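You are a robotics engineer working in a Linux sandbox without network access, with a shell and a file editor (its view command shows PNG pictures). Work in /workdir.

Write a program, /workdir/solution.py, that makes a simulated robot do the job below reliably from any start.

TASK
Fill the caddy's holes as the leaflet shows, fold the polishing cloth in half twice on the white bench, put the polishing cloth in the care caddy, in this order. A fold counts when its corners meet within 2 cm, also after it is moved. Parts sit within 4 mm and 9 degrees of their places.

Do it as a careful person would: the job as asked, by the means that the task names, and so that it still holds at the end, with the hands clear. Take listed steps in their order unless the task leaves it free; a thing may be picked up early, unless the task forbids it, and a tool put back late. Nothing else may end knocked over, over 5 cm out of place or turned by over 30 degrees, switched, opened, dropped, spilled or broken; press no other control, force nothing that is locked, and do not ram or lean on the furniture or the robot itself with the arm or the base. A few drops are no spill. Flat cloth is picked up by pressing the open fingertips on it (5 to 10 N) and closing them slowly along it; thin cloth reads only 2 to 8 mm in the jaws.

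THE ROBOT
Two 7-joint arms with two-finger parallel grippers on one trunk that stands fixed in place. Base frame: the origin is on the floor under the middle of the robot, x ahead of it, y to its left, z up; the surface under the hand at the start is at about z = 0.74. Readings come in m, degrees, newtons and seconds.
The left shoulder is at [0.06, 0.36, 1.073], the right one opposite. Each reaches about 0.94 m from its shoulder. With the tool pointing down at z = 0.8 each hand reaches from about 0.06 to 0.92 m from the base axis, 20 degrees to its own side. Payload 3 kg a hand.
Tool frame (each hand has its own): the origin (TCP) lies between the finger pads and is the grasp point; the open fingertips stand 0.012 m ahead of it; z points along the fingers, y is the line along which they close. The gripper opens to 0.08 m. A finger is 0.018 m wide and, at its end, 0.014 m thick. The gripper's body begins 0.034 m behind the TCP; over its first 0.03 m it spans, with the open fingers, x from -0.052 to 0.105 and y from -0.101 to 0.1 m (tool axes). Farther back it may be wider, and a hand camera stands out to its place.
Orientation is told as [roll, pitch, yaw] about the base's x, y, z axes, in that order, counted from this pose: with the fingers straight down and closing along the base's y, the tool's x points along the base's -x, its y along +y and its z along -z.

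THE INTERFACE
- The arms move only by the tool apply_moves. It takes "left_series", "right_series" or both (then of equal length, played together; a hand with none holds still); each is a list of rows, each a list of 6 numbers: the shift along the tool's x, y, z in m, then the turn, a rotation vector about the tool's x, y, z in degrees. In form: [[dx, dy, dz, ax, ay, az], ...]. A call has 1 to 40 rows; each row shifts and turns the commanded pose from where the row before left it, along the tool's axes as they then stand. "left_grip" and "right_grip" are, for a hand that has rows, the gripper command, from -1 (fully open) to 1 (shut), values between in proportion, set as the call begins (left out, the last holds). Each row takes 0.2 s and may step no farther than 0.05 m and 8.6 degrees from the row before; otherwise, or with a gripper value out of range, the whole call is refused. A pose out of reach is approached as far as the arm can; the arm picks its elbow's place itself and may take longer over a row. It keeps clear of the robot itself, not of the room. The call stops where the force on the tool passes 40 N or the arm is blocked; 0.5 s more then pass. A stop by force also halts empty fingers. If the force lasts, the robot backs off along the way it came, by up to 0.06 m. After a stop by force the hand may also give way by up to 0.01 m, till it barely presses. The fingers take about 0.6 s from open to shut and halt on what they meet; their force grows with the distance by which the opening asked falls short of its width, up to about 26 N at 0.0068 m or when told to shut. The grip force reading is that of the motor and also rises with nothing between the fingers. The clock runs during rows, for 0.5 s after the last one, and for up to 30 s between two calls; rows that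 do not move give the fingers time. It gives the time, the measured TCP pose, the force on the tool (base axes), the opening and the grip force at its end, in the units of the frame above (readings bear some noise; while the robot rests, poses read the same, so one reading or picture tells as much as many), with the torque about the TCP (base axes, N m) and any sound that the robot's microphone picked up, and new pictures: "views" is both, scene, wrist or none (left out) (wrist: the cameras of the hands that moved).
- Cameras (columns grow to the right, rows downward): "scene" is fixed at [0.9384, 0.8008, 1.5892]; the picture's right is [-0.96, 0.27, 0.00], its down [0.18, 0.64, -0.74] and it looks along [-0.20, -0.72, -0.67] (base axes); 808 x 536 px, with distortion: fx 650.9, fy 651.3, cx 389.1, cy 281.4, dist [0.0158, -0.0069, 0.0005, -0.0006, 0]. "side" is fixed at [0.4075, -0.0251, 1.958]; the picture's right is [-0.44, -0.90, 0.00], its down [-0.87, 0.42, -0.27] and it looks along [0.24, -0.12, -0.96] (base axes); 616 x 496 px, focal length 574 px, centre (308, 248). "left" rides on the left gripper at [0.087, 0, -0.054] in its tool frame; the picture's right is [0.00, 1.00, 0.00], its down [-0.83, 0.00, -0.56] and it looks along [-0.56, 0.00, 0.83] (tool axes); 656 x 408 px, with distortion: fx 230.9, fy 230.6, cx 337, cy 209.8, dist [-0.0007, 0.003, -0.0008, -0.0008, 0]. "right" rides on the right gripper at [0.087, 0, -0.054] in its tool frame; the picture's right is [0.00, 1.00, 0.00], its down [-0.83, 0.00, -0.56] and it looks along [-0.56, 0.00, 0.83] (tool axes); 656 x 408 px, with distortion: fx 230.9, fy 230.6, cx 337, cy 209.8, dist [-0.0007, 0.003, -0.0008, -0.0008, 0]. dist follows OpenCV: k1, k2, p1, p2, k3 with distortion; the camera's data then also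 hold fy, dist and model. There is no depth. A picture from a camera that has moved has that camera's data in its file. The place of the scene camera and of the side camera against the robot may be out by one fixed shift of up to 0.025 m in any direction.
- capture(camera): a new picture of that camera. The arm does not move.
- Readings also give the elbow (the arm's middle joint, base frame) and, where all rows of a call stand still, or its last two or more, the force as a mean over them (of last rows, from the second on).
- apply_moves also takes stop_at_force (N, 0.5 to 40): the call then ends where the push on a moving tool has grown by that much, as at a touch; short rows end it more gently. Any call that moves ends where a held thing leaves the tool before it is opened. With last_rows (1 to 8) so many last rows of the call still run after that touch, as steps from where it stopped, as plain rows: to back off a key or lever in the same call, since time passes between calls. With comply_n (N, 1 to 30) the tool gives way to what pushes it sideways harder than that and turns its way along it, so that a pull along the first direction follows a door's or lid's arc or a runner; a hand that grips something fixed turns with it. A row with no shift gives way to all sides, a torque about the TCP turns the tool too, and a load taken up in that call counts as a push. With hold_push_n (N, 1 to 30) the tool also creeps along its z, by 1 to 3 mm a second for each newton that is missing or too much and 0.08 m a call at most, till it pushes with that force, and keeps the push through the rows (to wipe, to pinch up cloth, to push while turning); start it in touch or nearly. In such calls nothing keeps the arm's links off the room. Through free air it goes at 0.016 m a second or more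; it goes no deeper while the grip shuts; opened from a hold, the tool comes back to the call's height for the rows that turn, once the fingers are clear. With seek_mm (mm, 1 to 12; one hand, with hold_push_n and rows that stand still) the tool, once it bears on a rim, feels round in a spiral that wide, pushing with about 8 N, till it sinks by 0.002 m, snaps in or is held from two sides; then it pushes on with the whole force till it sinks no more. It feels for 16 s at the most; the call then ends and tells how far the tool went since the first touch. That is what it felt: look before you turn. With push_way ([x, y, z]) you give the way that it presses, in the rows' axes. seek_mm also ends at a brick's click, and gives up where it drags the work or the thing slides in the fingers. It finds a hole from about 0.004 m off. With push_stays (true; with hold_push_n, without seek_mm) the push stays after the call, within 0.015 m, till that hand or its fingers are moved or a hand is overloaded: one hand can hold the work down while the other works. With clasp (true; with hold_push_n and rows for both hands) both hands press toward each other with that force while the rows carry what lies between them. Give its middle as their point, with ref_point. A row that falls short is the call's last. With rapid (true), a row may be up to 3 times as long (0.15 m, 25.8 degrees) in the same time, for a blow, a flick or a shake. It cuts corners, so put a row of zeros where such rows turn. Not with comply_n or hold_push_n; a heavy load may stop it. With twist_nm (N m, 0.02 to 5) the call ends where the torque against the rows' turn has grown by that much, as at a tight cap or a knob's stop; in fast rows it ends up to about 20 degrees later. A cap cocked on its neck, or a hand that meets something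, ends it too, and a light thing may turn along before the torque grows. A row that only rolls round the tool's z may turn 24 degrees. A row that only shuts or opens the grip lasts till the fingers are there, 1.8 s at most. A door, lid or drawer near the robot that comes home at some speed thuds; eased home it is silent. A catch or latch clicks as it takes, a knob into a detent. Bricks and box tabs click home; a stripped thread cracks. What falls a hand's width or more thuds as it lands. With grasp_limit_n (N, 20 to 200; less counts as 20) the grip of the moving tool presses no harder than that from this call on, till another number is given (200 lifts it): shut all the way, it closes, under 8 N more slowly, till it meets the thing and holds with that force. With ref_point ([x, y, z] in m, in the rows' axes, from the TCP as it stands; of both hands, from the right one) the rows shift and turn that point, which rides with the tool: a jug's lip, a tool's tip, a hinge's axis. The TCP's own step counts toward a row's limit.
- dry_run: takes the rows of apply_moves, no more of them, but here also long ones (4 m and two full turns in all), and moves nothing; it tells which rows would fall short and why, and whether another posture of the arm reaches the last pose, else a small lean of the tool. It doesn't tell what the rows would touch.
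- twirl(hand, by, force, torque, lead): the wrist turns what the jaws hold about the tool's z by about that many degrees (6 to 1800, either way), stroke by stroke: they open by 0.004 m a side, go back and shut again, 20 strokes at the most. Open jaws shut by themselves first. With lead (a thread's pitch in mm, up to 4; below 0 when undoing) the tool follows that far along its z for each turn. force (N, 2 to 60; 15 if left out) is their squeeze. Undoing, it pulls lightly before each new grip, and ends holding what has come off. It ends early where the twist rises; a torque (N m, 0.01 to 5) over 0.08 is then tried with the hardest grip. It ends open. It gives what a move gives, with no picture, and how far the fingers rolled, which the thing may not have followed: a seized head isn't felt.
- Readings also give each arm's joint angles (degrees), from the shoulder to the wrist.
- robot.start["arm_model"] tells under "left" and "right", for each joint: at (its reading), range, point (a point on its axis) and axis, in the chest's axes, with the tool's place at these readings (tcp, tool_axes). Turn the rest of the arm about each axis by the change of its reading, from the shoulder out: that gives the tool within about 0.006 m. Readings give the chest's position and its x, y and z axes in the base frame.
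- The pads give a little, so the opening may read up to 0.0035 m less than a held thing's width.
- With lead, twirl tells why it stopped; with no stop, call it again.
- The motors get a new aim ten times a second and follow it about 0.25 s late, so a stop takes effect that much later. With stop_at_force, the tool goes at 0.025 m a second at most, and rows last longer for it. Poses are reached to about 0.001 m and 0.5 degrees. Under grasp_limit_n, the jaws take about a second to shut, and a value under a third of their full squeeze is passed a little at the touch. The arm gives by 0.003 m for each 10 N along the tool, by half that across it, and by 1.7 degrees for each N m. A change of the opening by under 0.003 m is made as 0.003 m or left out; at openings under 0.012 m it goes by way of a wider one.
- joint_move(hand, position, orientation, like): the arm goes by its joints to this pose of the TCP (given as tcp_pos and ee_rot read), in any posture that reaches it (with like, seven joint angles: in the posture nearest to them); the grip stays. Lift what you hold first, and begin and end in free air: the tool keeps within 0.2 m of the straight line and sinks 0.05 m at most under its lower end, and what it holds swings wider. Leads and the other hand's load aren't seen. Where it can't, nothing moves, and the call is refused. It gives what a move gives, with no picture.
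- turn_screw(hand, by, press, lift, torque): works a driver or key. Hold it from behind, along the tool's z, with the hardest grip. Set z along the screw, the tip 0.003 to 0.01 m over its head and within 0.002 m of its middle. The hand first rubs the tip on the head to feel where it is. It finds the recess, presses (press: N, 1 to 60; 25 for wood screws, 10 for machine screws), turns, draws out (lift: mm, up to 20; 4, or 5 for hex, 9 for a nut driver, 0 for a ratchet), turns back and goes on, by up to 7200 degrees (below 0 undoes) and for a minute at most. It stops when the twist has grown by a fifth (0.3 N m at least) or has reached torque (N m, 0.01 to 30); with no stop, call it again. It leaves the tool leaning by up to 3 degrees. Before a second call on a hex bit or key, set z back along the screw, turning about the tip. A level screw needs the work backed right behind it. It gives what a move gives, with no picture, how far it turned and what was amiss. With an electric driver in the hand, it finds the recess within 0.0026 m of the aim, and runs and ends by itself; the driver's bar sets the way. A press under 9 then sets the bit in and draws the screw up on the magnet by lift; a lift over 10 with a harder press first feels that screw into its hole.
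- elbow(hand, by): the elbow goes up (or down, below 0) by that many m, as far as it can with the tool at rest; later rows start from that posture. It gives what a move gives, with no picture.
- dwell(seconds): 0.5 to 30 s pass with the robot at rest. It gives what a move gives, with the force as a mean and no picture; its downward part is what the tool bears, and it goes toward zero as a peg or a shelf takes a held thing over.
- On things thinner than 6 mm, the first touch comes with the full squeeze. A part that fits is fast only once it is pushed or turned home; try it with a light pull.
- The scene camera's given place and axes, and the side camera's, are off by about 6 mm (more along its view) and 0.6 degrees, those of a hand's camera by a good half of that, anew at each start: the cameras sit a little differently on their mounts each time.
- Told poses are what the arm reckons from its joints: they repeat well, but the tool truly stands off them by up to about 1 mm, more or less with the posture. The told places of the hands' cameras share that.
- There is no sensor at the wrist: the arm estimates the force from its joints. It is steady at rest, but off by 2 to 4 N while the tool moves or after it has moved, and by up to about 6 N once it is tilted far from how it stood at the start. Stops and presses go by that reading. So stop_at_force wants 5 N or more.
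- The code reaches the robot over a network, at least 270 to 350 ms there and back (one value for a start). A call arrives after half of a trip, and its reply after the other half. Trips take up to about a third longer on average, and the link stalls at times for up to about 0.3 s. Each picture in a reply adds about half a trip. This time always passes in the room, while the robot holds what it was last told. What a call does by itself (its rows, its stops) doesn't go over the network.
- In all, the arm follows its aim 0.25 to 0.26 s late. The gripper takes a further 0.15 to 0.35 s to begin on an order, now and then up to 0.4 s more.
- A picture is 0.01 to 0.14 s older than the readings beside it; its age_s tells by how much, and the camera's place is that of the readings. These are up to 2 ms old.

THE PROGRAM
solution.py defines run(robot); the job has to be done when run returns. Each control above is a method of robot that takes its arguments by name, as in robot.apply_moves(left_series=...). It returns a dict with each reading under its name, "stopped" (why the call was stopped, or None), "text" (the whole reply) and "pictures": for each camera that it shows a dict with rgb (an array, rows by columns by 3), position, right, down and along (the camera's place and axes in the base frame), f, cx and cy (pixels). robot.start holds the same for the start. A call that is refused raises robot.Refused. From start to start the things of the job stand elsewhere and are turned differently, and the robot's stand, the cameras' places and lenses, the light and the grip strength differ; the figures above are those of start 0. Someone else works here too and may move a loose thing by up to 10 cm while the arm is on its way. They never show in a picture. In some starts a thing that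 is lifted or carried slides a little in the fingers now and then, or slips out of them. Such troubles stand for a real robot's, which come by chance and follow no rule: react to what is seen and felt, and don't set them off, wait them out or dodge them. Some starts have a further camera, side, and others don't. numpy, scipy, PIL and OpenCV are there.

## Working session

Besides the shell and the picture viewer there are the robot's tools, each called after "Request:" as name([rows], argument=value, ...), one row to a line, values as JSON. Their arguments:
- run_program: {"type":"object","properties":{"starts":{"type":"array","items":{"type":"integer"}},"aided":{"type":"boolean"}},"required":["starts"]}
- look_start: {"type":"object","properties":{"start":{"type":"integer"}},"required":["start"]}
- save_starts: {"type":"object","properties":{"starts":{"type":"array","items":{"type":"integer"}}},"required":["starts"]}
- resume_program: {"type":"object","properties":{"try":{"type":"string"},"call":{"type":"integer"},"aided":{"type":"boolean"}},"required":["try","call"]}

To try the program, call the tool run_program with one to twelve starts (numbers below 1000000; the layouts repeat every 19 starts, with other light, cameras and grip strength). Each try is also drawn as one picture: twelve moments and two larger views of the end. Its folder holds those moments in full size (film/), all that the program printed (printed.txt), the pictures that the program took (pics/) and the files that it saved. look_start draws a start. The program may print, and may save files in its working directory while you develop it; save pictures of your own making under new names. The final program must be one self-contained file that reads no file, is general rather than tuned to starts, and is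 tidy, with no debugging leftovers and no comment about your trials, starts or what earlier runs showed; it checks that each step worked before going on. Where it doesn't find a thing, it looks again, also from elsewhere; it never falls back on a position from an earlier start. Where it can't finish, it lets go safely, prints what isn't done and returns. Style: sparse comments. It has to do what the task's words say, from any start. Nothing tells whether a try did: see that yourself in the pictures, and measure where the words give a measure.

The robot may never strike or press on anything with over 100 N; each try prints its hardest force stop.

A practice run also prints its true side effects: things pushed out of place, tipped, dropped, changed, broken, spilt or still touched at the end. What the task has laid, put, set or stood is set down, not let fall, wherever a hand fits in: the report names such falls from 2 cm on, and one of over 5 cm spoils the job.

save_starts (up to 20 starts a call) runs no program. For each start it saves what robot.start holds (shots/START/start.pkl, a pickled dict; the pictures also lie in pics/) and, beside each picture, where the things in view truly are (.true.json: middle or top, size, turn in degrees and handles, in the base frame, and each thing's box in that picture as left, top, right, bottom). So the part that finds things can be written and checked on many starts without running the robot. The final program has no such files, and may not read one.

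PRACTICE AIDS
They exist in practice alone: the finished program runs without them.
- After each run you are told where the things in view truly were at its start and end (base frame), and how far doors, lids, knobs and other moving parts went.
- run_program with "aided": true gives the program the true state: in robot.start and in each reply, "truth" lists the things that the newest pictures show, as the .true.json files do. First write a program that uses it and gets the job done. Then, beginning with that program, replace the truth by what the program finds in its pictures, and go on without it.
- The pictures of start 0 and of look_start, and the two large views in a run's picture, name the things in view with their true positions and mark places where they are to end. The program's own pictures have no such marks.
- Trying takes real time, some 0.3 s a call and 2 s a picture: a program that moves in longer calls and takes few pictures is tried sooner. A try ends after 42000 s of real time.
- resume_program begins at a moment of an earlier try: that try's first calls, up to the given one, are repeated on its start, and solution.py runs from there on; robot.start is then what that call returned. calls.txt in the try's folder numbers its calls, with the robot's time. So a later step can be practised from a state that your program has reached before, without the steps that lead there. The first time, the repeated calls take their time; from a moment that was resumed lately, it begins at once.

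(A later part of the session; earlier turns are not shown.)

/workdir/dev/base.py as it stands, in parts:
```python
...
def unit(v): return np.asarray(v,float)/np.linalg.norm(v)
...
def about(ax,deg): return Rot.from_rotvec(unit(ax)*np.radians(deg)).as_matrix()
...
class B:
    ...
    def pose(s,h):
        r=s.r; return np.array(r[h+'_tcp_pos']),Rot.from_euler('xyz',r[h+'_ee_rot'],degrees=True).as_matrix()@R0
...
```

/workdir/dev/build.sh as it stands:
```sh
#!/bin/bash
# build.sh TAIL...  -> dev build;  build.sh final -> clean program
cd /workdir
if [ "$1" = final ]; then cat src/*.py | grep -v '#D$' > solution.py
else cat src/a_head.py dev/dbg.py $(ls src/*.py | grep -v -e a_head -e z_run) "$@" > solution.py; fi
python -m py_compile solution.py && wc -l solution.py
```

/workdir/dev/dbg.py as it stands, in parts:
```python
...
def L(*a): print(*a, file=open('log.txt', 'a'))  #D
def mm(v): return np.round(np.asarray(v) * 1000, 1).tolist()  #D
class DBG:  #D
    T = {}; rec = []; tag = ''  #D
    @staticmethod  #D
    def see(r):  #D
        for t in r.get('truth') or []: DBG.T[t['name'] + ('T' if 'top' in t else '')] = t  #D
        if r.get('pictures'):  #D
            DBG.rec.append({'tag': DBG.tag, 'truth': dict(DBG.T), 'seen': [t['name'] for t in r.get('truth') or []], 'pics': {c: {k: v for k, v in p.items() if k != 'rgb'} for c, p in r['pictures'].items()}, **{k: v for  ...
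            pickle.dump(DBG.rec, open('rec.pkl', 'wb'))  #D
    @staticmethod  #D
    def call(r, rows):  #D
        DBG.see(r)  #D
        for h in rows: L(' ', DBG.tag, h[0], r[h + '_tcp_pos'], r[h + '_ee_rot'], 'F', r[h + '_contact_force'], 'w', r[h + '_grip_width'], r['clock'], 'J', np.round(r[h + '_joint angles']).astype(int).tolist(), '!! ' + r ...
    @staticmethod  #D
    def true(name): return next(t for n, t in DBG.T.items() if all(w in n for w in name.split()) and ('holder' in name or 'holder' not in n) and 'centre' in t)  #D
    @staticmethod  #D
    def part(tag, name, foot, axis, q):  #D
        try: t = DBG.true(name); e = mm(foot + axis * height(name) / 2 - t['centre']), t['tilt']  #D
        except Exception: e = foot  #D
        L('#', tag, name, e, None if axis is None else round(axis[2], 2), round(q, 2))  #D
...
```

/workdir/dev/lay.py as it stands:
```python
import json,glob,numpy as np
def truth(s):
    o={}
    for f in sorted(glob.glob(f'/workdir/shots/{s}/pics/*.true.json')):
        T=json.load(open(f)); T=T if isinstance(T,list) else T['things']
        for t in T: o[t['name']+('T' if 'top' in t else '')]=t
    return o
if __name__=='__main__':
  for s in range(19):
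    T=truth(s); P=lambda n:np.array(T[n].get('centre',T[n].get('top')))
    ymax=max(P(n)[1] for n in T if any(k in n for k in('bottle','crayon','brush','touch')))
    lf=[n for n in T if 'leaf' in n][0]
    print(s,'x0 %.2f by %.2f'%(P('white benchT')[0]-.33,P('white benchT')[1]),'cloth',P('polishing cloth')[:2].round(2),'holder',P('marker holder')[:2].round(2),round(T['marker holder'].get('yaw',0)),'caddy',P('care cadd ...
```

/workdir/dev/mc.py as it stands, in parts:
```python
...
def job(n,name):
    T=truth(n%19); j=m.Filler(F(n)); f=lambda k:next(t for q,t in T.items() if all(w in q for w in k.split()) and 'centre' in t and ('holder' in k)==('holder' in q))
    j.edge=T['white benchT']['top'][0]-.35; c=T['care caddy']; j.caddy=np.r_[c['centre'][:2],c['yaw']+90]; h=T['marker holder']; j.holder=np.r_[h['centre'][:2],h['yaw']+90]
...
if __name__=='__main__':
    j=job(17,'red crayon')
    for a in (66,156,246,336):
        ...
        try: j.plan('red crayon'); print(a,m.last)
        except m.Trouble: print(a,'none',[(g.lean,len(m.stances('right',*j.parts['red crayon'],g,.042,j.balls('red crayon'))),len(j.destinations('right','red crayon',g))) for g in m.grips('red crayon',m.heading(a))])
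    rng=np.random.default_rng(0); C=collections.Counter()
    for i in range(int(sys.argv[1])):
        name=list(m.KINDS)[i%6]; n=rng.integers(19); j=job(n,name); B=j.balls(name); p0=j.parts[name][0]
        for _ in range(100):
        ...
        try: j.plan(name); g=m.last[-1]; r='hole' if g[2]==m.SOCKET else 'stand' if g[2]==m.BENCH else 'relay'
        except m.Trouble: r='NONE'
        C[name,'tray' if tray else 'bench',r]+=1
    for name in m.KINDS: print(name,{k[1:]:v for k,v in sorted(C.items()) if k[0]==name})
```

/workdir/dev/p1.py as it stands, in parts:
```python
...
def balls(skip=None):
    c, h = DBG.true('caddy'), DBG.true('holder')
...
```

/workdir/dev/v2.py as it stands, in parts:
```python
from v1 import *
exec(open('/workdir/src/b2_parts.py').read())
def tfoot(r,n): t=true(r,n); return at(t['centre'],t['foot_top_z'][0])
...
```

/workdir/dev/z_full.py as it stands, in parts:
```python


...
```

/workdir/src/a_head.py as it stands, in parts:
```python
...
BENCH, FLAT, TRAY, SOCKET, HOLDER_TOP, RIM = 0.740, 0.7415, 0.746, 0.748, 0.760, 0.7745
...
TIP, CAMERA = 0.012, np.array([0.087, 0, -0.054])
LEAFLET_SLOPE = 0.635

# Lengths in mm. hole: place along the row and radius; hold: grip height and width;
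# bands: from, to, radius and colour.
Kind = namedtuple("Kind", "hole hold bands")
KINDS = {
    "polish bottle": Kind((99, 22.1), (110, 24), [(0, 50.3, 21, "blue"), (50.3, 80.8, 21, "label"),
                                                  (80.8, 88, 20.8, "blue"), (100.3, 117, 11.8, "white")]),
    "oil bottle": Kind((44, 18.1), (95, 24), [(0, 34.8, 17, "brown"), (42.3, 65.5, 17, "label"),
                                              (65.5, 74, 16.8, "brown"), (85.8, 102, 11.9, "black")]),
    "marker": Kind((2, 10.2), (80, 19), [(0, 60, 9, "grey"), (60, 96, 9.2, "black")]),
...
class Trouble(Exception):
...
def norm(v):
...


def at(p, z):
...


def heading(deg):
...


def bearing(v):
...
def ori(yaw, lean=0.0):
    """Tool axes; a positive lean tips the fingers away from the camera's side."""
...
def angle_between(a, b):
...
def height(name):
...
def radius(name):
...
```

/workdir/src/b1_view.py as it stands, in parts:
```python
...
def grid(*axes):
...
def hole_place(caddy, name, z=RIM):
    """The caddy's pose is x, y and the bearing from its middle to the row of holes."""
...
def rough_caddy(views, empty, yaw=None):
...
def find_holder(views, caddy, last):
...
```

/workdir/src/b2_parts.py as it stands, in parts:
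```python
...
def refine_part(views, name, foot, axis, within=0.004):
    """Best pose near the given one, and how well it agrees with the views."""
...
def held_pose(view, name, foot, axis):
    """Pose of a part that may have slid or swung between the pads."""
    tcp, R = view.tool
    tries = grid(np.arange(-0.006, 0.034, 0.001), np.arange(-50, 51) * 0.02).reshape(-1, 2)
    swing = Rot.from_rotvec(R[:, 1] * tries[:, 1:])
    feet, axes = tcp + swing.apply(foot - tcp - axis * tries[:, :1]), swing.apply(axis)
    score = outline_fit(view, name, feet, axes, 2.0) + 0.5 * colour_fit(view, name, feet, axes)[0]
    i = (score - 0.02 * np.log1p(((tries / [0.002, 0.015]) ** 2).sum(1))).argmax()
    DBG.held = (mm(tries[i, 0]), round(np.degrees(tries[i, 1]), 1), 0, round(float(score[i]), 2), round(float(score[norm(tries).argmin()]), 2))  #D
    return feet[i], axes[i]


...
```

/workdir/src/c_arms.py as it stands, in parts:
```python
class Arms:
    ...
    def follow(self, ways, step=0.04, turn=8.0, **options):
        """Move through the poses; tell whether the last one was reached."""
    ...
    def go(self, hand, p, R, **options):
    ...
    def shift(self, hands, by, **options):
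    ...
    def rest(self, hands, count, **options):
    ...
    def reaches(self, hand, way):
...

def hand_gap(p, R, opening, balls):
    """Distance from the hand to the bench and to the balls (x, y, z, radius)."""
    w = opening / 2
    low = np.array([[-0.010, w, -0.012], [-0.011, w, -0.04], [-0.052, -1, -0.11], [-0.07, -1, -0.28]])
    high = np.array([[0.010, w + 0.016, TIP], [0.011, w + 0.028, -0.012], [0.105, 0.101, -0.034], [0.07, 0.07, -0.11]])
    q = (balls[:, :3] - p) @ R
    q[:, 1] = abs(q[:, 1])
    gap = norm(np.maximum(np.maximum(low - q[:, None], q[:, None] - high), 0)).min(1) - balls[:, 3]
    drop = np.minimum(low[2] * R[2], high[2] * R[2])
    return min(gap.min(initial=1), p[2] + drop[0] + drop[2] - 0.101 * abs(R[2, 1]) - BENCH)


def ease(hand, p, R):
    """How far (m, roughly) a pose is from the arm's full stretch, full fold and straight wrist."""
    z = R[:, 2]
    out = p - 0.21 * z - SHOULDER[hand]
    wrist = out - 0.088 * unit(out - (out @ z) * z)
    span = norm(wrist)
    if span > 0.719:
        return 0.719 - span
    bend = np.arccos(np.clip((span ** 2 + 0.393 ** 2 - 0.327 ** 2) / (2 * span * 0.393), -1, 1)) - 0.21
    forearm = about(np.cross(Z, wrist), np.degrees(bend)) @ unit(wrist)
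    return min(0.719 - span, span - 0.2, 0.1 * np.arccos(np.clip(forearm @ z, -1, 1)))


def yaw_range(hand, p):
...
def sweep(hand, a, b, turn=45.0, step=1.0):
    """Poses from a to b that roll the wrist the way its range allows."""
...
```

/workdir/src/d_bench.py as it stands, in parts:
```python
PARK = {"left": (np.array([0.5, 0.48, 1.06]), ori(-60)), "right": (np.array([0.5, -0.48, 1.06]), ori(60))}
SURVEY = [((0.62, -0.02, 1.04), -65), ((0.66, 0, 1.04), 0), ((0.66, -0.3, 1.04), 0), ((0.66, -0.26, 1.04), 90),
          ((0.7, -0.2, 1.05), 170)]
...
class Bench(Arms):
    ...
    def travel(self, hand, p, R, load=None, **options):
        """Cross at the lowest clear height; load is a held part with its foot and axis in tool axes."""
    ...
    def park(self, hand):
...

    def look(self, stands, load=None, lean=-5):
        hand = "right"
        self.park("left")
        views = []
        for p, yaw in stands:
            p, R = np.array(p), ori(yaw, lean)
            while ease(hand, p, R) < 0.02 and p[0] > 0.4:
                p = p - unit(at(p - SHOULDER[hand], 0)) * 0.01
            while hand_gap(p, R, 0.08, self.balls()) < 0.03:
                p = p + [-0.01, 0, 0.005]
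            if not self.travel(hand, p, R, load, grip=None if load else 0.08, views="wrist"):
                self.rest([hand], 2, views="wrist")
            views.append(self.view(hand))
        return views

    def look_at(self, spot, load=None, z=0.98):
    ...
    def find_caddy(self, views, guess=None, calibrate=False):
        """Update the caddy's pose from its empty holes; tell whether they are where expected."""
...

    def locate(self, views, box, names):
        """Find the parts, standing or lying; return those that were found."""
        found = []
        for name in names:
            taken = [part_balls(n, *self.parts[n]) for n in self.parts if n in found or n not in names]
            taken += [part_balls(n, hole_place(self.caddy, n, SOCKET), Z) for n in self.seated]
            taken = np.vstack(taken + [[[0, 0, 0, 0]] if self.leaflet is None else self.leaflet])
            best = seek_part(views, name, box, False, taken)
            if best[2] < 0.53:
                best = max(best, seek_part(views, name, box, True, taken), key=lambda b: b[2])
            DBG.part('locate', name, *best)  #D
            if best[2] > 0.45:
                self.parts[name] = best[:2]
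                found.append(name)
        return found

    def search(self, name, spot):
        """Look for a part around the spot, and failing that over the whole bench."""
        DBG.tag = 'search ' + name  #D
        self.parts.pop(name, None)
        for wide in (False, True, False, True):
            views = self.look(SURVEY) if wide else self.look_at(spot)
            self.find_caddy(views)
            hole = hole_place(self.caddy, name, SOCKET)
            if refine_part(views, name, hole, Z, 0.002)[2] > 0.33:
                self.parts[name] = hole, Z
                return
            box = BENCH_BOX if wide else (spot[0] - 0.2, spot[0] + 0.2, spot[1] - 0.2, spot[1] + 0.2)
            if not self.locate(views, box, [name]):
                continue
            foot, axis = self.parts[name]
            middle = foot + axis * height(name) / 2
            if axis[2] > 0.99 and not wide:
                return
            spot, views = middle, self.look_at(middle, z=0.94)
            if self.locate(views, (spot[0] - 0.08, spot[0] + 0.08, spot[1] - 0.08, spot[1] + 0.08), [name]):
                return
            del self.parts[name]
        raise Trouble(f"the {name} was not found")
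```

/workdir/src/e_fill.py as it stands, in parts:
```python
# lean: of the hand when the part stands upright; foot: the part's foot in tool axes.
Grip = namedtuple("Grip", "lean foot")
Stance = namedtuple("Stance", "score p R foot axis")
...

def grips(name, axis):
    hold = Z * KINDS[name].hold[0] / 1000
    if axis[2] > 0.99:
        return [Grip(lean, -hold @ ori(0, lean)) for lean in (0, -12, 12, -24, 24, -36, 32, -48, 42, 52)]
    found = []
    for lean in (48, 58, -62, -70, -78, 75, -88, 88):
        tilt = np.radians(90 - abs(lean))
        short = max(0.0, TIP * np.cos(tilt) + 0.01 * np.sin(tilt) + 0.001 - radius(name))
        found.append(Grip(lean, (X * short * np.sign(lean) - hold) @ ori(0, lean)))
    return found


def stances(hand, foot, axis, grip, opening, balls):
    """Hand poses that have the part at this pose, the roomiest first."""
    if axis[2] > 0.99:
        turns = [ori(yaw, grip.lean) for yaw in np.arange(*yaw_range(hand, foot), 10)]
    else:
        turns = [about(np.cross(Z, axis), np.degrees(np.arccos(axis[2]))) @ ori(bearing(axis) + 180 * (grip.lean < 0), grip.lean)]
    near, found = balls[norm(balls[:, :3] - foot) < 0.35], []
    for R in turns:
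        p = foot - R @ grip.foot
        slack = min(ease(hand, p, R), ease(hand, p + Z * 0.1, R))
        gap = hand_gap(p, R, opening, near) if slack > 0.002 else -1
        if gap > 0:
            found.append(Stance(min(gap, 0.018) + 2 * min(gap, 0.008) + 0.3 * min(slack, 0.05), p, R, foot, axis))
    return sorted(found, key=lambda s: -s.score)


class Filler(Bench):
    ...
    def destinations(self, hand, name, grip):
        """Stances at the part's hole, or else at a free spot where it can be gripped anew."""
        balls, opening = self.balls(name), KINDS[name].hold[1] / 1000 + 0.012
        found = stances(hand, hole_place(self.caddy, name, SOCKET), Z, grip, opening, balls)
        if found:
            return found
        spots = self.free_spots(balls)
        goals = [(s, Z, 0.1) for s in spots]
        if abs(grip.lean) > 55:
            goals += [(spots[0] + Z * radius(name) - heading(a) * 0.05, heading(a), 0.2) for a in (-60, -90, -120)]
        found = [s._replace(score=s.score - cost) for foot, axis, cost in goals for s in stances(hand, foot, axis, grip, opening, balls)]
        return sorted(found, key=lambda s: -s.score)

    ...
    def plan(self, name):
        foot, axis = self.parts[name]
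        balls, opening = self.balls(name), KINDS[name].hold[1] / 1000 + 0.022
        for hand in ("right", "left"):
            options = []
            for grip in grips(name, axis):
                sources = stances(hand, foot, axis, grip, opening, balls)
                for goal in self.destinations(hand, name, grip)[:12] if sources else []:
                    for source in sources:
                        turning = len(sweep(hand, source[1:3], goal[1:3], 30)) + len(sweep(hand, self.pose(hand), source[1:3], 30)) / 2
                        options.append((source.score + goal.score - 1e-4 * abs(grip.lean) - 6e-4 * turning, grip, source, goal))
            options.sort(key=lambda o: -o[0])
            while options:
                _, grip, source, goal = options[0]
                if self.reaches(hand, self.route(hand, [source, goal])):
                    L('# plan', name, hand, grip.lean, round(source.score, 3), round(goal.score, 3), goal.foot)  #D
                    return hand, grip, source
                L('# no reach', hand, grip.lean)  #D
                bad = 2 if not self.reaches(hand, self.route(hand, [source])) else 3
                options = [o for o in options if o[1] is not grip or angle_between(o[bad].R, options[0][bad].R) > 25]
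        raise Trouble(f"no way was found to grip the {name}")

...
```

View /workdir/v/a.png

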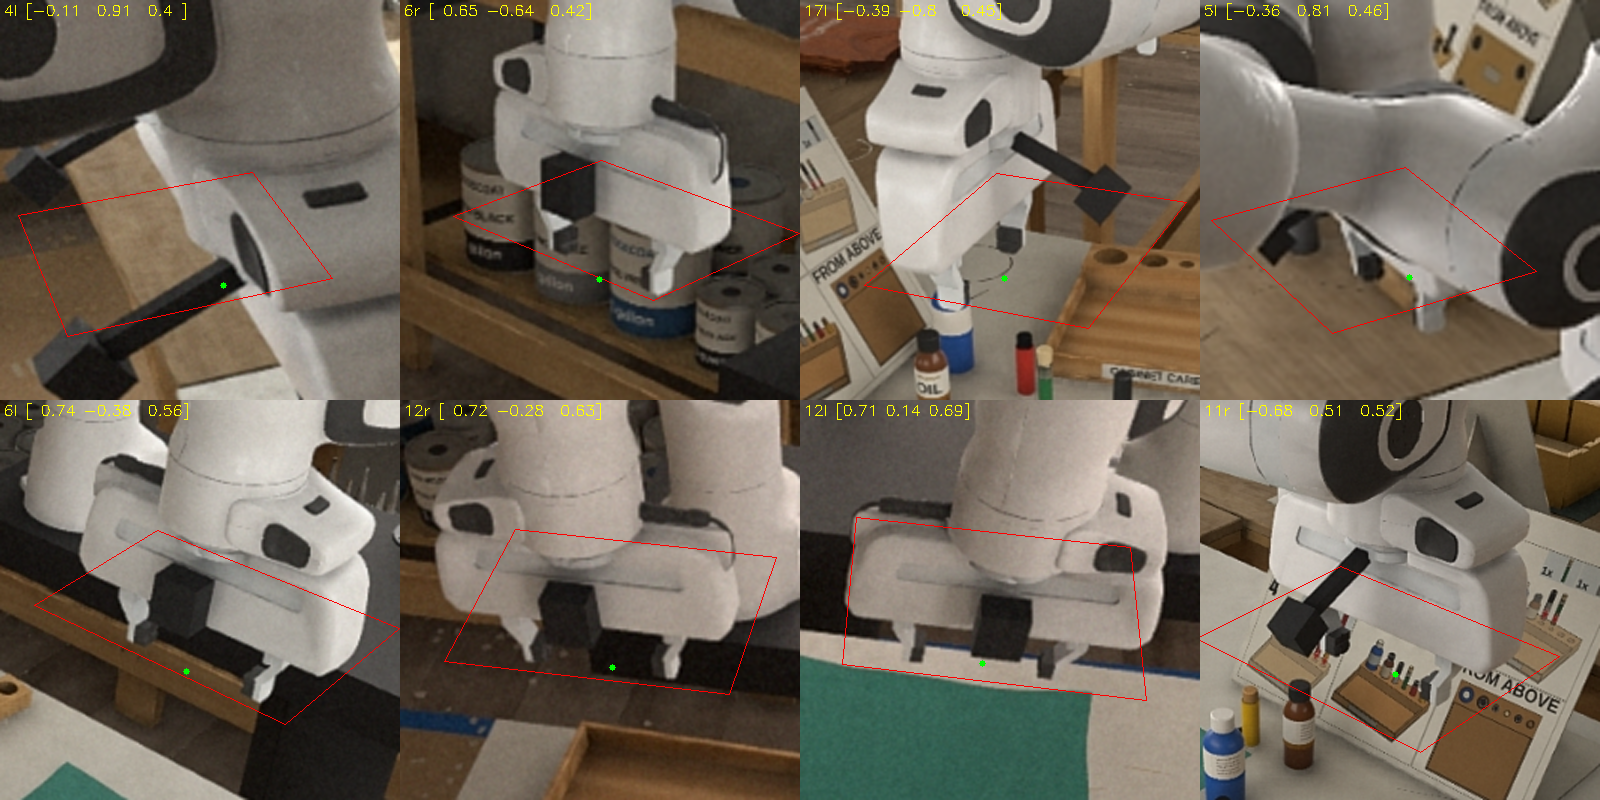

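```bash
cd /workdir; python - <<'E'
import re
s=open('src/c_arms.py').read()
a=s.index('def hand_gap'); b=s.index('def ease')
s=s[:a]+'''def hand_gap(p, R, opening, balls):
    """Distance from the hand to the balls (x, y, z, radius), and from its body to the bench."""
    low, high = np.hstack([np.add(FINGER, [0, opening / 2, 0]), BODY])
    q = (balls[:, :3] - p) @ R
    q[:, 1] = abs(q[:, 1])
    gap = norm(np.maximum(np.maximum(low - q[:, None], q[:, None] - high), 0)).min(1) - balls[:, 3]
    return min(gap.min(initial=1), p[2] + np.minimum(*BODY * R[2]).sum(1).min() - BENCH)


'''+s[b:]
open('src/c_arms.py','w').write(s)
s=open('src/a_head.py').read()
s=s.replace('''LEAFLET_SLOPE = 0.635
''','''LEAFLET_SLOPE = 0.635

# Low and high corners of boxes in tool axes that cover a shut finger and the rest of the hand.
FINGER = np.array([[(-10, 0, -12), (-11, 0, -40)], [(10, 16, 12), (11, 28, -12)]]) / 1000
BODY = np.array([[(-24, -102, -55), (-33, -104, -110), (-53, -23, -110), (0, -20, -110), (-70, -70, -280)],
                 [(24, 102, -34), (33, 104, -50), (0, 23, -38), (107, 20, -35), (70, 70, -110)]]) / 1000
''')
open('src/a_head.py','w').write(s)
s=open('src/e_fill.py').read()
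a=s.index('def grips'); b=s.index('def stances')
s=s[:a]+'''def grips(name, axis):
    hold, width = np.divide(KINDS[name].hold, 1000)
    if axis[2] > 0.99:
        return [Grip(lean, -Z * hold @ ori(0, lean), width) for lean in (0, -12, 12, -24, 24, -36, 32, -48, 42, 52)]
    found = []
    for hold, width in [(hold, width)] + [(share * height(name), 2 * radius(name)) for share in (0.6, 0.42, 0.2)]:
        for lean in (-48, 48, -56, 58, -62, -70, -78, 75, -88, 88):
            tilt = np.radians(90 - abs(lean))
            short = max(0.0, TIP * np.cos(tilt) + 0.01 * np.sin(tilt) + 0.001 - radius(name))
            found.append(Grip(lean, (X * short * np.sign(lean) - Z * hold) @ ori(0, lean), width))
    return found


'''+s[b:]
s=s.replace('Grip = namedtuple("Grip", "lean foot")','Grip = namedtuple("Grip", "lean foot width")')
s=s.replace('balls, opening = self.balls(name), KINDS[name].hold[1] / 1000 + 0.012','balls, opening = self.balls(name), grip.width + 0.012')
s=s.replace('''        balls, opening = self.balls(name), KINDS[name].hold[1] / 1000 + 0.022
''','''        balls = self.balls(name)
''').replace('sources = stances(hand, foot, axis, grip, opening, balls)','sources = stances(hand, foot, axis, grip, grip.width + 0.022, balls)')
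open('src/e_fill.py','w').write(s)
E
dev/build.sh dev/var.py dev/z_full.py; time python dev/mc.py 240
```

```text
1280 solution.py
66 ('# plan', 'red crayon', 'right', -70, np.float64(0.025), np.float64(-0.066), array([0.61, 0.15, 0.74]))
156 ('# plan', 'red crayon', 'right', -78, np.float64(0.033), -0.151, array([0.635 , 0.1933, 0.75  ]))
246 ('# plan', 'red crayon', 'right', -78, np.float64(0.016), np.float64(-0.069), array([0.61, 0.15, 0.74]))
336 ('# plan', 'red crayon', 'right', -70, np.float64(0.031), np.float64(-0.055), array([0.61, 0.15, 0.74]))
polish bottle {('bench', 'NONE'): 9, ('bench', 'hole'): 16, ('bench', 'relay'): 6, ('bench', 'stand'): 1, ('tray', 'hole'): 6, ('tray', 'stand'): 2}
oil bottle {('bench', 'NONE'): 9, ('bench', 'hole'): 11, ('bench', 'relay'): 8, ('bench', 'stand'): 2, ('tray', 'NONE'): 1, ('tray', 'hole'): 6, ('tray', 'relay'): 3}
marker {('bench', 'NONE'): 6, ('bench', 'hole'): 6, ('bench', 'relay'): 2, ('bench', 'stand'): 2, ('tray', 'NONE'): 3, ('tray', 'hole'): 13, ('tray', 'relay'): 6, ('tray', 'stand'): 2}
brush {('bench', 'NONE'): 9, ('bench', 'hole'): 10, ('bench', 'relay'): 5, ('tray', 'NONE'): 5, ('tray', 'hole'): 7, ('tray', 'relay'): 2, ('tray', 'stand'): 2}
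red crayon {('bench', 'NONE'): 9, ('bench', 'hole'): 12, ('bench', 'relay'): 9, ('bench', 'stand'): 4, ('tray', 'NONE'): 1, ('tray', 'hole'): 3, ('tray', 'relay'): 2}
yellow crayon {('bench', 'NONE'): 6, ('bench', 'hole'): 16, ('bench', 'relay'): 8, ('bench', 'stand'): 2, ('tray', 'NONE'): 5, ('tray', 'hole'): 2, ('tray', 'relay'): 1}
real	0m58.998s
user	0m57.903s
sys	0m0.229s
```

```bash
cd /workdir; cat >> dev/mc.py <<'E'
E
python - <<'E'
s=open('/workdir/dev/mc.py').read()
s=s.replace("except m.Trouble: r='NONE'","""except m.Trouble:
            def ok(b,w=.022): return any(m.stances(h,foot,ax,g,g.width+w,b) for h in m.HANDS for g in m.grips(name,ax))
            flat=B[B[:,3]<=.002]
            r='dest' if ok(B) else 'narrow' if ok(B,.008) else 'parts' if ok(flat,.008) else 'walls' if ok(B[-1:]) else 'reach'""")
s=s.replace("""    for name in m.KINDS: print(name,{k[1:]:v for k,v in sorted(C.items()) if k[0]==name})""","""    D=collections.Counter()
    for k,v in C.items(): D[k[1:]]+=v
    print(sorted(D.items()))""")
s=s[:s.index("    j=job(17")]+s[s.index("    rng="):]
open('/workdir/dev/mc.py','w').write(s)
E
time python dev/mc.py 240
```

```text
[(('bench', 'hole'), 71), (('bench', 'narrow'), 5), (('bench', 'parts'), 21), (('bench', 'reach'), 11), (('bench', 'relay'), 38), (('bench', 'stand'), 11), (('bench', 'walls'), 11), (('tray', 'hole'), 37), (('tray', 'narrow'), 2), (('tray', 'parts'), 8), (('tray', 'relay'), 14), (('tray', 'stand'), 6), (('tray', 'walls'), 5)]
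real	0m59.066s
user	0m58.066s
sys	0m0.359s
```

```bash
cd /workdir; cp -r src /tmp/src_023; cat > src/e_fill.py <<'E'


# lean: of the hand when the part stands upright; foot: the part's foot in tool axes.
Grip = namedtuple("Grip", "lean foot width")
Stance = namedtuple("Stance", "score p R foot axis")
SLACK = 0.015
PROBES = [(0, 0), (2.5, 0), (-2.5, 0), (5, 0), (-5, 0), (0, 2.5), (0, -2.5), (3, 2.6), (-3, -2.6), (3, -2.6), (-3, 2.6)]


def upright(axis):
    return axis[2] > 0.99


def grips(name, axis):
    hold, width = np.divide(KINDS[name].hold, 1000)
    if upright(axis):
        return [Grip(lean, -Z * hold @ ori(0, lean), width) for lean in (0, -12, 12, -24, 24, -36, 32, -48, 42, 52)]
    found = []
    for hold, width in [(hold, width)] + [(share * height(name), 2 * radius(name)) for share in (0.6, 0.42, 0.2)]:
        for lean in (-48, 48, -56, 58, -62, -70, -78, 75, -88, 88):
            tilt = np.radians(90 - abs(lean))
            short = max(0.0, TIP * np.cos(tilt) + 0.01 * np.sin(tilt) + 0.001 - radius(name))
            found.append(Grip(lean, (X * short * np.sign(lean) - Z * hold) @ ori(0, lean), width))
    return found


def stances(hand, foot, axis, grip, balls):
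    """Hand poses that have the part at this pose, the roomiest first."""
    if upright(axis):
        turns = [ori(yaw, grip.lean) for yaw in np.arange(*yaw_range(hand, foot), 10)]
    else:
        turns = [about(np.cross(Z, axis), np.degrees(np.arccos(axis[2]))) @ ori(bearing(axis) + 180 * (grip.lean < 0), grip.lean)]
    near, found = balls[norm(balls[:, :3] - foot) < 0.35], []
    for R in turns:
        p = foot - R @ grip.foot
        slack = min(ease(hand, p, R), ease(hand, p + Z * 0.1, R))
        if slack > 0.002 and (gap := hand_gap(p, R, grip.width + SLACK, near)) > 0:
            gap = min(gap, hand_gap(p + Z * 0.035, R, grip.width + SLACK, near))
            found += [Stance(min(gap, 0.018) + 2 * min(gap, 0.008) + 0.3 * min(slack, 0.05), p, R, foot, axis)] * int(gap > 0)
    return sorted(found, key=lambda s: -s.score)


class Filler(Bench):
    """Puts the parts into the caddy's holes."""

    def due(self):
        return next((name for name in KINDS if name not in self.seated), None)

    def free_spots(self, name):
        spots = grid(np.arange(self.edge + 0.1, 0.72, 0.03), np.arange(-0.15, 0.26, 0.03), [BENCH]).reshape(-1, 3)
        room = norm(spots[:, None, :2] - self.balls(name if name == self.due() else None)[:, :2]).min(1)
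        room[norm(spots[:, :2] - self.caddy[:2]) < 0.2] = 0
        return spots[np.argsort(0.1 * norm(spots - [0.6, 0, BENCH]) - np.minimum(room, 0.14))[:2]]

    def destinations(self, hand, name, grip):
        """Stances at the part's hole, or else at a free spot where it can be gripped anew."""
        balls = self.balls(name)
        found = stances(hand, hole_place(self.caddy, name, SOCKET), Z, grip, balls) if name == self.due() else []
        if found:
            return found
        spots = self.free_spots(name)
        goals = [(s, Z, 0.1) for s in spots if -grip.foot @ (Z @ ori(0, grip.lean)) > 0.4 * height(name)]
        if abs(grip.lean) > 45:
            goals += [(spots[0] + Z * radius(name) - heading(a) * 0.05, heading(a), 0.2) for a in (-60, -90, -120)]
        found = [s._replace(score=s.score - cost) for foot, axis, cost in goals for s in stances(hand, foot, axis, grip, balls)]
        return sorted(found, key=lambda s: -s.score)

    def route(self, hand, stops):
        way, last = [], self.pose(hand)
        for stop in stops:
            way += sweep(hand, (at(last[0], max(last[0][2], 0.95)), last[1]), (at(stop.p, 0.95), stop.R), 90) + [(stop.p, stop.R)]
            last = stop.p, stop.R
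        return way

    def plan(self, name):
        """The hand, grip and stance that take the part from where it is, or None."""
        balls = self.balls(name)
        for hand in ("right", "left"):
            options = []
            for grip in grips(name, self.parts[name][1]):
                sources = stances(hand, *self.parts[name], grip, balls)
                for goal in self.destinations(hand, name, grip)[:12] if sources else []:
                    for source in sources:
                        turning = len(sweep(hand, source[1:3], goal[1:3], 30)) + len(sweep(hand, self.pose(hand), source[1:3], 30)) / 2
                        options.append((source.score + goal.score - 1e-4 * abs(grip.lean) - 6e-4 * turning, grip, source, goal))
            options.sort(key=lambda o: -o[0])
            while options:
                _, grip, source, goal = options[0]
                if self.reaches(hand, self.route(hand, [source, goal])):
                    L('# plan', name, hand, grip.lean, mm(norm(grip.foot)), round(source.score, 3), round(goal.score, 3), goal.foot)  #D
                    return hand, grip, source
                L('# no reach', hand, grip.lean)  #D
                bad = 2 if not self.reaches(hand, self.route(hand, [source])) else 3
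                options = [o for o in options if o[1].lean != grip.lean or angle_between(o[bad].R, options[0][bad].R) > 25]
        return None

    def pick(self, name, hand, grip, stance, sure):
        """Grip the part; tell whether it was there and is held. sure: it has just been searched for."""
        p, R = stance.p, stance.R
        DBG.tag = 'hover ' + name  #D
        self.park("left" if hand == "right" else "right")
        if not self.travel(hand, at(p, max(0.895, p[2] + 0.06)), R, grip=grip.width + SLACK, views="wrist"):
            return False
        foot, _, quality = refine_part([self.view(hand)], name, stance.foot, stance.axis)
        DBG.part('hover', name, foot, _, quality)  #D
        off = norm(foot - stance.foot)
        if quality < (0.15 if sure else 0.3) or (off > (0.003 if hand == "right" else 0.008) and not sure):
            return False
        if hand == "right" and upright(stance.axis) and off < 0.003:
            p = p + (foot - stance.foot) / 2
        DBG.tag = 'down ' + name  #D
        if self.go(hand, p, R, step=0.02, stop_at_force=12) or self.go(hand, p, R, step=0.005, stop_at_force=8):
            self.rest([hand], 1, grip=0.0)
            if abs(self.width(hand) - grip.width + 0.001) < 0.005:
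                return True
            self.rest([hand], 1, grip=grip.width + SLACK)
        self.shift([hand], Z * 0.08, step=0.02)
        return False

    def holds(self, hand):
        return self.width(hand) > 0.008 and "left the tool" not in (self.reading["stopped"] or "")

    def hover(self, hand, goal, load):
        """Hold the part over its destination so that the camera sees both."""
        lean = np.degrees(np.arcsin(-goal.R[2, 0]))
        eye = goal.p + Z * 0.11 + goal.R @ CAMERA
        ahead, slant = unit(np.cross(goal.R[:, 1], Z)), np.radians(10 + max(lean, 0.65 * lean))
        back = np.clip((eye - goal.foot) @ ahead + (eye[2] - RIM) * np.tan(slant), -0.1, 0.06)
        return any(self.holds(hand) and self.travel(hand, goal.p + Z * 0.11 - ahead * b, goal.R, load, views="wrist") for b in (back, 0))

    def carry(self, hand, name, grip, play):
        """Bring the part over its destination; return the stance there, or None, and the grip as it now is.

        play: the swing in the fingers, in degrees, that is put down to the picture.
        """
        DBG.tag = 'carry ' + name  #D
        self.shift([hand], Z * 0.035, step=0.012)
        for attempt in range(6):
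            if not self.holds(hand):
                break
            load = (name, grip.foot, Z @ ori(0, grip.lean))
            goals = sorted(self.destinations(hand, name, grip)[:12], key=lambda s: 6e-4 * len(sweep(hand, self.pose(hand), s[1:3], 30)) - s.score)
            goal = next((s for s in goals if self.reaches(hand, self.route(hand, [s]))), None)
            if goal is None:
                break
            if not self.hover(hand, goal, load) or not self.holds(hand):
                continue
            view = self.view(hand)
            p, R = view.tool
            foot, axis = held_pose(view, name, p + R @ load[1], R @ load[2])
            DBG.part('held %s' % (DBG.held,), name, foot, axis, 0)  #D
            swing = np.degrees(np.arcsin(np.cross(R @ load[2], axis) @ R[:, 1]))
            if abs(swing) > play * (1 + attempt / 2):
                grip = grip._replace(lean=grip.lean + swing, foot=(foot - p) @ R)
                continue
            slid = p + R @ load[1] - foot
            if slid @ axis > 0.007:
                goal = goal._replace(p=goal.p + slid)
            if goal.foot[2] != SOCKET or hand == "left":
                return goal, grip
            before = self.caddy
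            if not self.find_caddy([view]):
                self.shift([hand], Z * 0.06)
                views = self.look_at(hole_place(self.caddy, name), load, 1.03)
                self.find_caddy(views) or self.find_caddy(views, rough_caddy(views, [n for n in KINDS if n not in self.seated], before[2]))
                if attempt < 1 or norm(self.caddy[:2] - before[:2]) > 0.008:
                    continue
                self.travel(hand, goal.p + Z * 0.11, goal.R, load)
            hole = hole_place(self.caddy, name, SOCKET)
            DBG.hole(name, hole)  #D
            return goal._replace(p=goal.p + hole - goal.foot, foot=hole), grip
        return None, grip

    def sink(self, hand, p, R, lowest):
        """Lower the held part toward p till it bears on something; return the height left over p."""
        for _ in range(3):
            self.go(hand, at(p, lowest), R, step=0.003, stop_at_force=6)
            left = self.pose(hand)[0][2] - p[2]
            if not 0.004 < left < RIM - SOCKET - 0.005 or not self.holds(hand):
                break
        return left

    def set_down(self, hand, goal, grip):
        """Lower the part into its hole, feeling round the rim for it, or onto the bench."""
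        DBG.tag = 'in'  #D
        rim = RIM - SOCKET if goal.foot[2] == SOCKET else 0.01
        ahead, start = unit(np.cross(goal.R[:, 1], Z)), rim + 0.005
        lowest = min(goal.p[2], (goal.foot - goal.R @ grip.foot)[2]) - 0.004
        self.follow({hand: [(goal.p + Z * z, goal.R) for z in (0.11, rim + 0.025)]}, step=0.025)
        for a, b in PROBES:
            if not self.holds(hand):
                return False
            aim = goal.p + (ahead * a + goal.R[:, 1] * b) / 1000
            if self.pose(hand)[0][2] < aim[2] + start:
                self.go(hand, at(self.pose(hand)[0], aim[2] + start), goal.R)
            self.go(hand, aim + Z * start, goal.R, step=0.005, stop_at_force=8)
            left = self.sink(hand, aim, goal.R, lowest)
            L('# probe', a, b, mm(left))  #D
            if left < start - 0.014 or goal.foot[2] != SOCKET:
                return self.holds(hand)
            start = max(start, left + 0.006)
        return False

    def move(self, name, hand, grip, stance, sure):
        """Take the part to its hole or a free spot, and find out where it has ended."""
        spot = stance.foot
        if self.pick(name, hand, grip, stance, sure):
            del self.parts[name]
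            for play in (10 if upright(stance.axis) else 3, 3, 3):
                goal, grip = self.carry(hand, name, grip, play)
                if not self.holds(hand) or (goal and self.set_down(hand, goal, grip)):
                    break
            else:
                raise Trouble(f"the {name} did not go into its hole")
            spot, placed = self.pose(hand)[0], self.holds(hand)
            DBG.tag = 'up ' + name  #D
            self.rest([hand], 1, grip=grip.width + SLACK)
            self.go(hand, at(spot, max(0.91, spot[2] + 0.03)), self.pose(hand)[1], step=0.025, views="wrist")
            if placed:
                self.parts[name], spot = (goal.foot, goal.axis), goal.foot
                if spot[2] == SOCKET and refine_part([self.view(hand)], name, spot, Z, 0.002)[2] > 0.22:
                    return
        self.search(name, spot)

    def stow(self, name):
        """Seat the part; where others stand in the hand's way, set them aside first."""
        for attempt in range(12):
            foot, axis = self.parts[name]
            if upright(axis) and norm((foot - hole_place(self.caddy, name))[:2]) < 0.004:
                del self.parts[name]
                self.seated.append(name)
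                return
            middle = foot + axis * height(name) / 2
            gaps = {n: norm((self.parts[n][0] - middle)[:2]) for n in self.parts if n != name}
            for other in [name] + sorted((n for n in gaps if gaps[n] < 0.16), key=gaps.get):
                if plan := self.plan(other):
                    self.move(other, *plan, attempt > 0 and other == name)
                    break
            else:
                raise Trouble(f"no way was found to grip the {name}")
        raise Trouble(f"the {name} could not be stowed")
E
python - <<'E'
s=open('/workdir/src/b2_parts.py').read()
s=s.replace('score - 0.02 * np.log1p','score - 0.033 * np.log1p')
open('/workdir/src/b2_parts.py','w').write(s)
s=open('/workdir/src/d_bench.py').read()
s=s.replace('''            foot, axis = self.parts[name]
            middle = foot + axis * height(name) / 2
''','''            self.locate(views, box, [n for n in self.parts if n != name and norm((self.parts[n][0] - spot)[:2]) < 0.15])
            foot, axis = self.parts[name]
            middle = foot + axis * height(name) / 2
''')
s=s.replace('''SURVEY = [''','''READY = {"left": ([0.5, 0.3, 1.0], -90, [-87, 63, 106, 138, -61, 80, -38]),
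         "right": ([0.5, -0.12, 1.0], 90, [-59, 52, 98, 129, -55, 73, -23])}
SURVEY = [''')
s=s.replace('''    def look(self, stands''','''    def elbow_out(self, hand):
        """Take a posture in which the wrist stays bent while the hand works low and near the trunk."""
        p, yaw, joints = READY[hand]
        DBG.tag = 'ready'  #D
        self.travel(hand, np.array(p), ori(yaw), grip=0.08)
        try:
            self.reading = self.robot.joint_move(hand=hand, position=p, orientation=[0, 0, yaw], like=joints)
            DBG.call(self.reading, [hand])  #D
        except self.robot.Refused:
            L('# note refused', traceback.format_exc()[-200:])  #D
            pass

    def look(self, stands''')
s=s.replace('''    def locate(self, views''','''    def renew(self, views):
        """Follow the filled caddy and the holder, if they have been moved."""
        caddy = rough_caddy(views, [], self.caddy[2])
        DBG.place('caddy', caddy)  #D
        if caddy is not None and (norm(caddy[:2] - self.caddy[:2]) > 0.01 or abs(caddy[2] - self.caddy[2]) > 5):
            self.caddy = caddy
        holder = find_holder(views, self.caddy, self.holder)
        DBG.place('holder', holder)  #D
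        self.holder = self.holder if holder is None else holder

    def locate(self, views''')
open('/workdir/src/d_bench.py','w').write(s)
s=open('/workdir/dev/dbg.py').read()
s=s.replace('''    @staticmethod  #D
    def edge()''','''    @staticmethod  #D
    def place(name, p):  #D
        if DBG.T and p is not None: t = DBG.true(name); p = mm(p[:2] - t['centre'][:2]), round((p[2] - t['yaw']) % 180 - 90, 1)  #D
        L('# place', DBG.tag, name, p, round(float(DBG.box), 2))  #D
    @staticmethod  #D
    def edge()''')
open('/workdir/dev/dbg.py','w').write(s)
E
python -V
```

```text
Python 3.13.15
```

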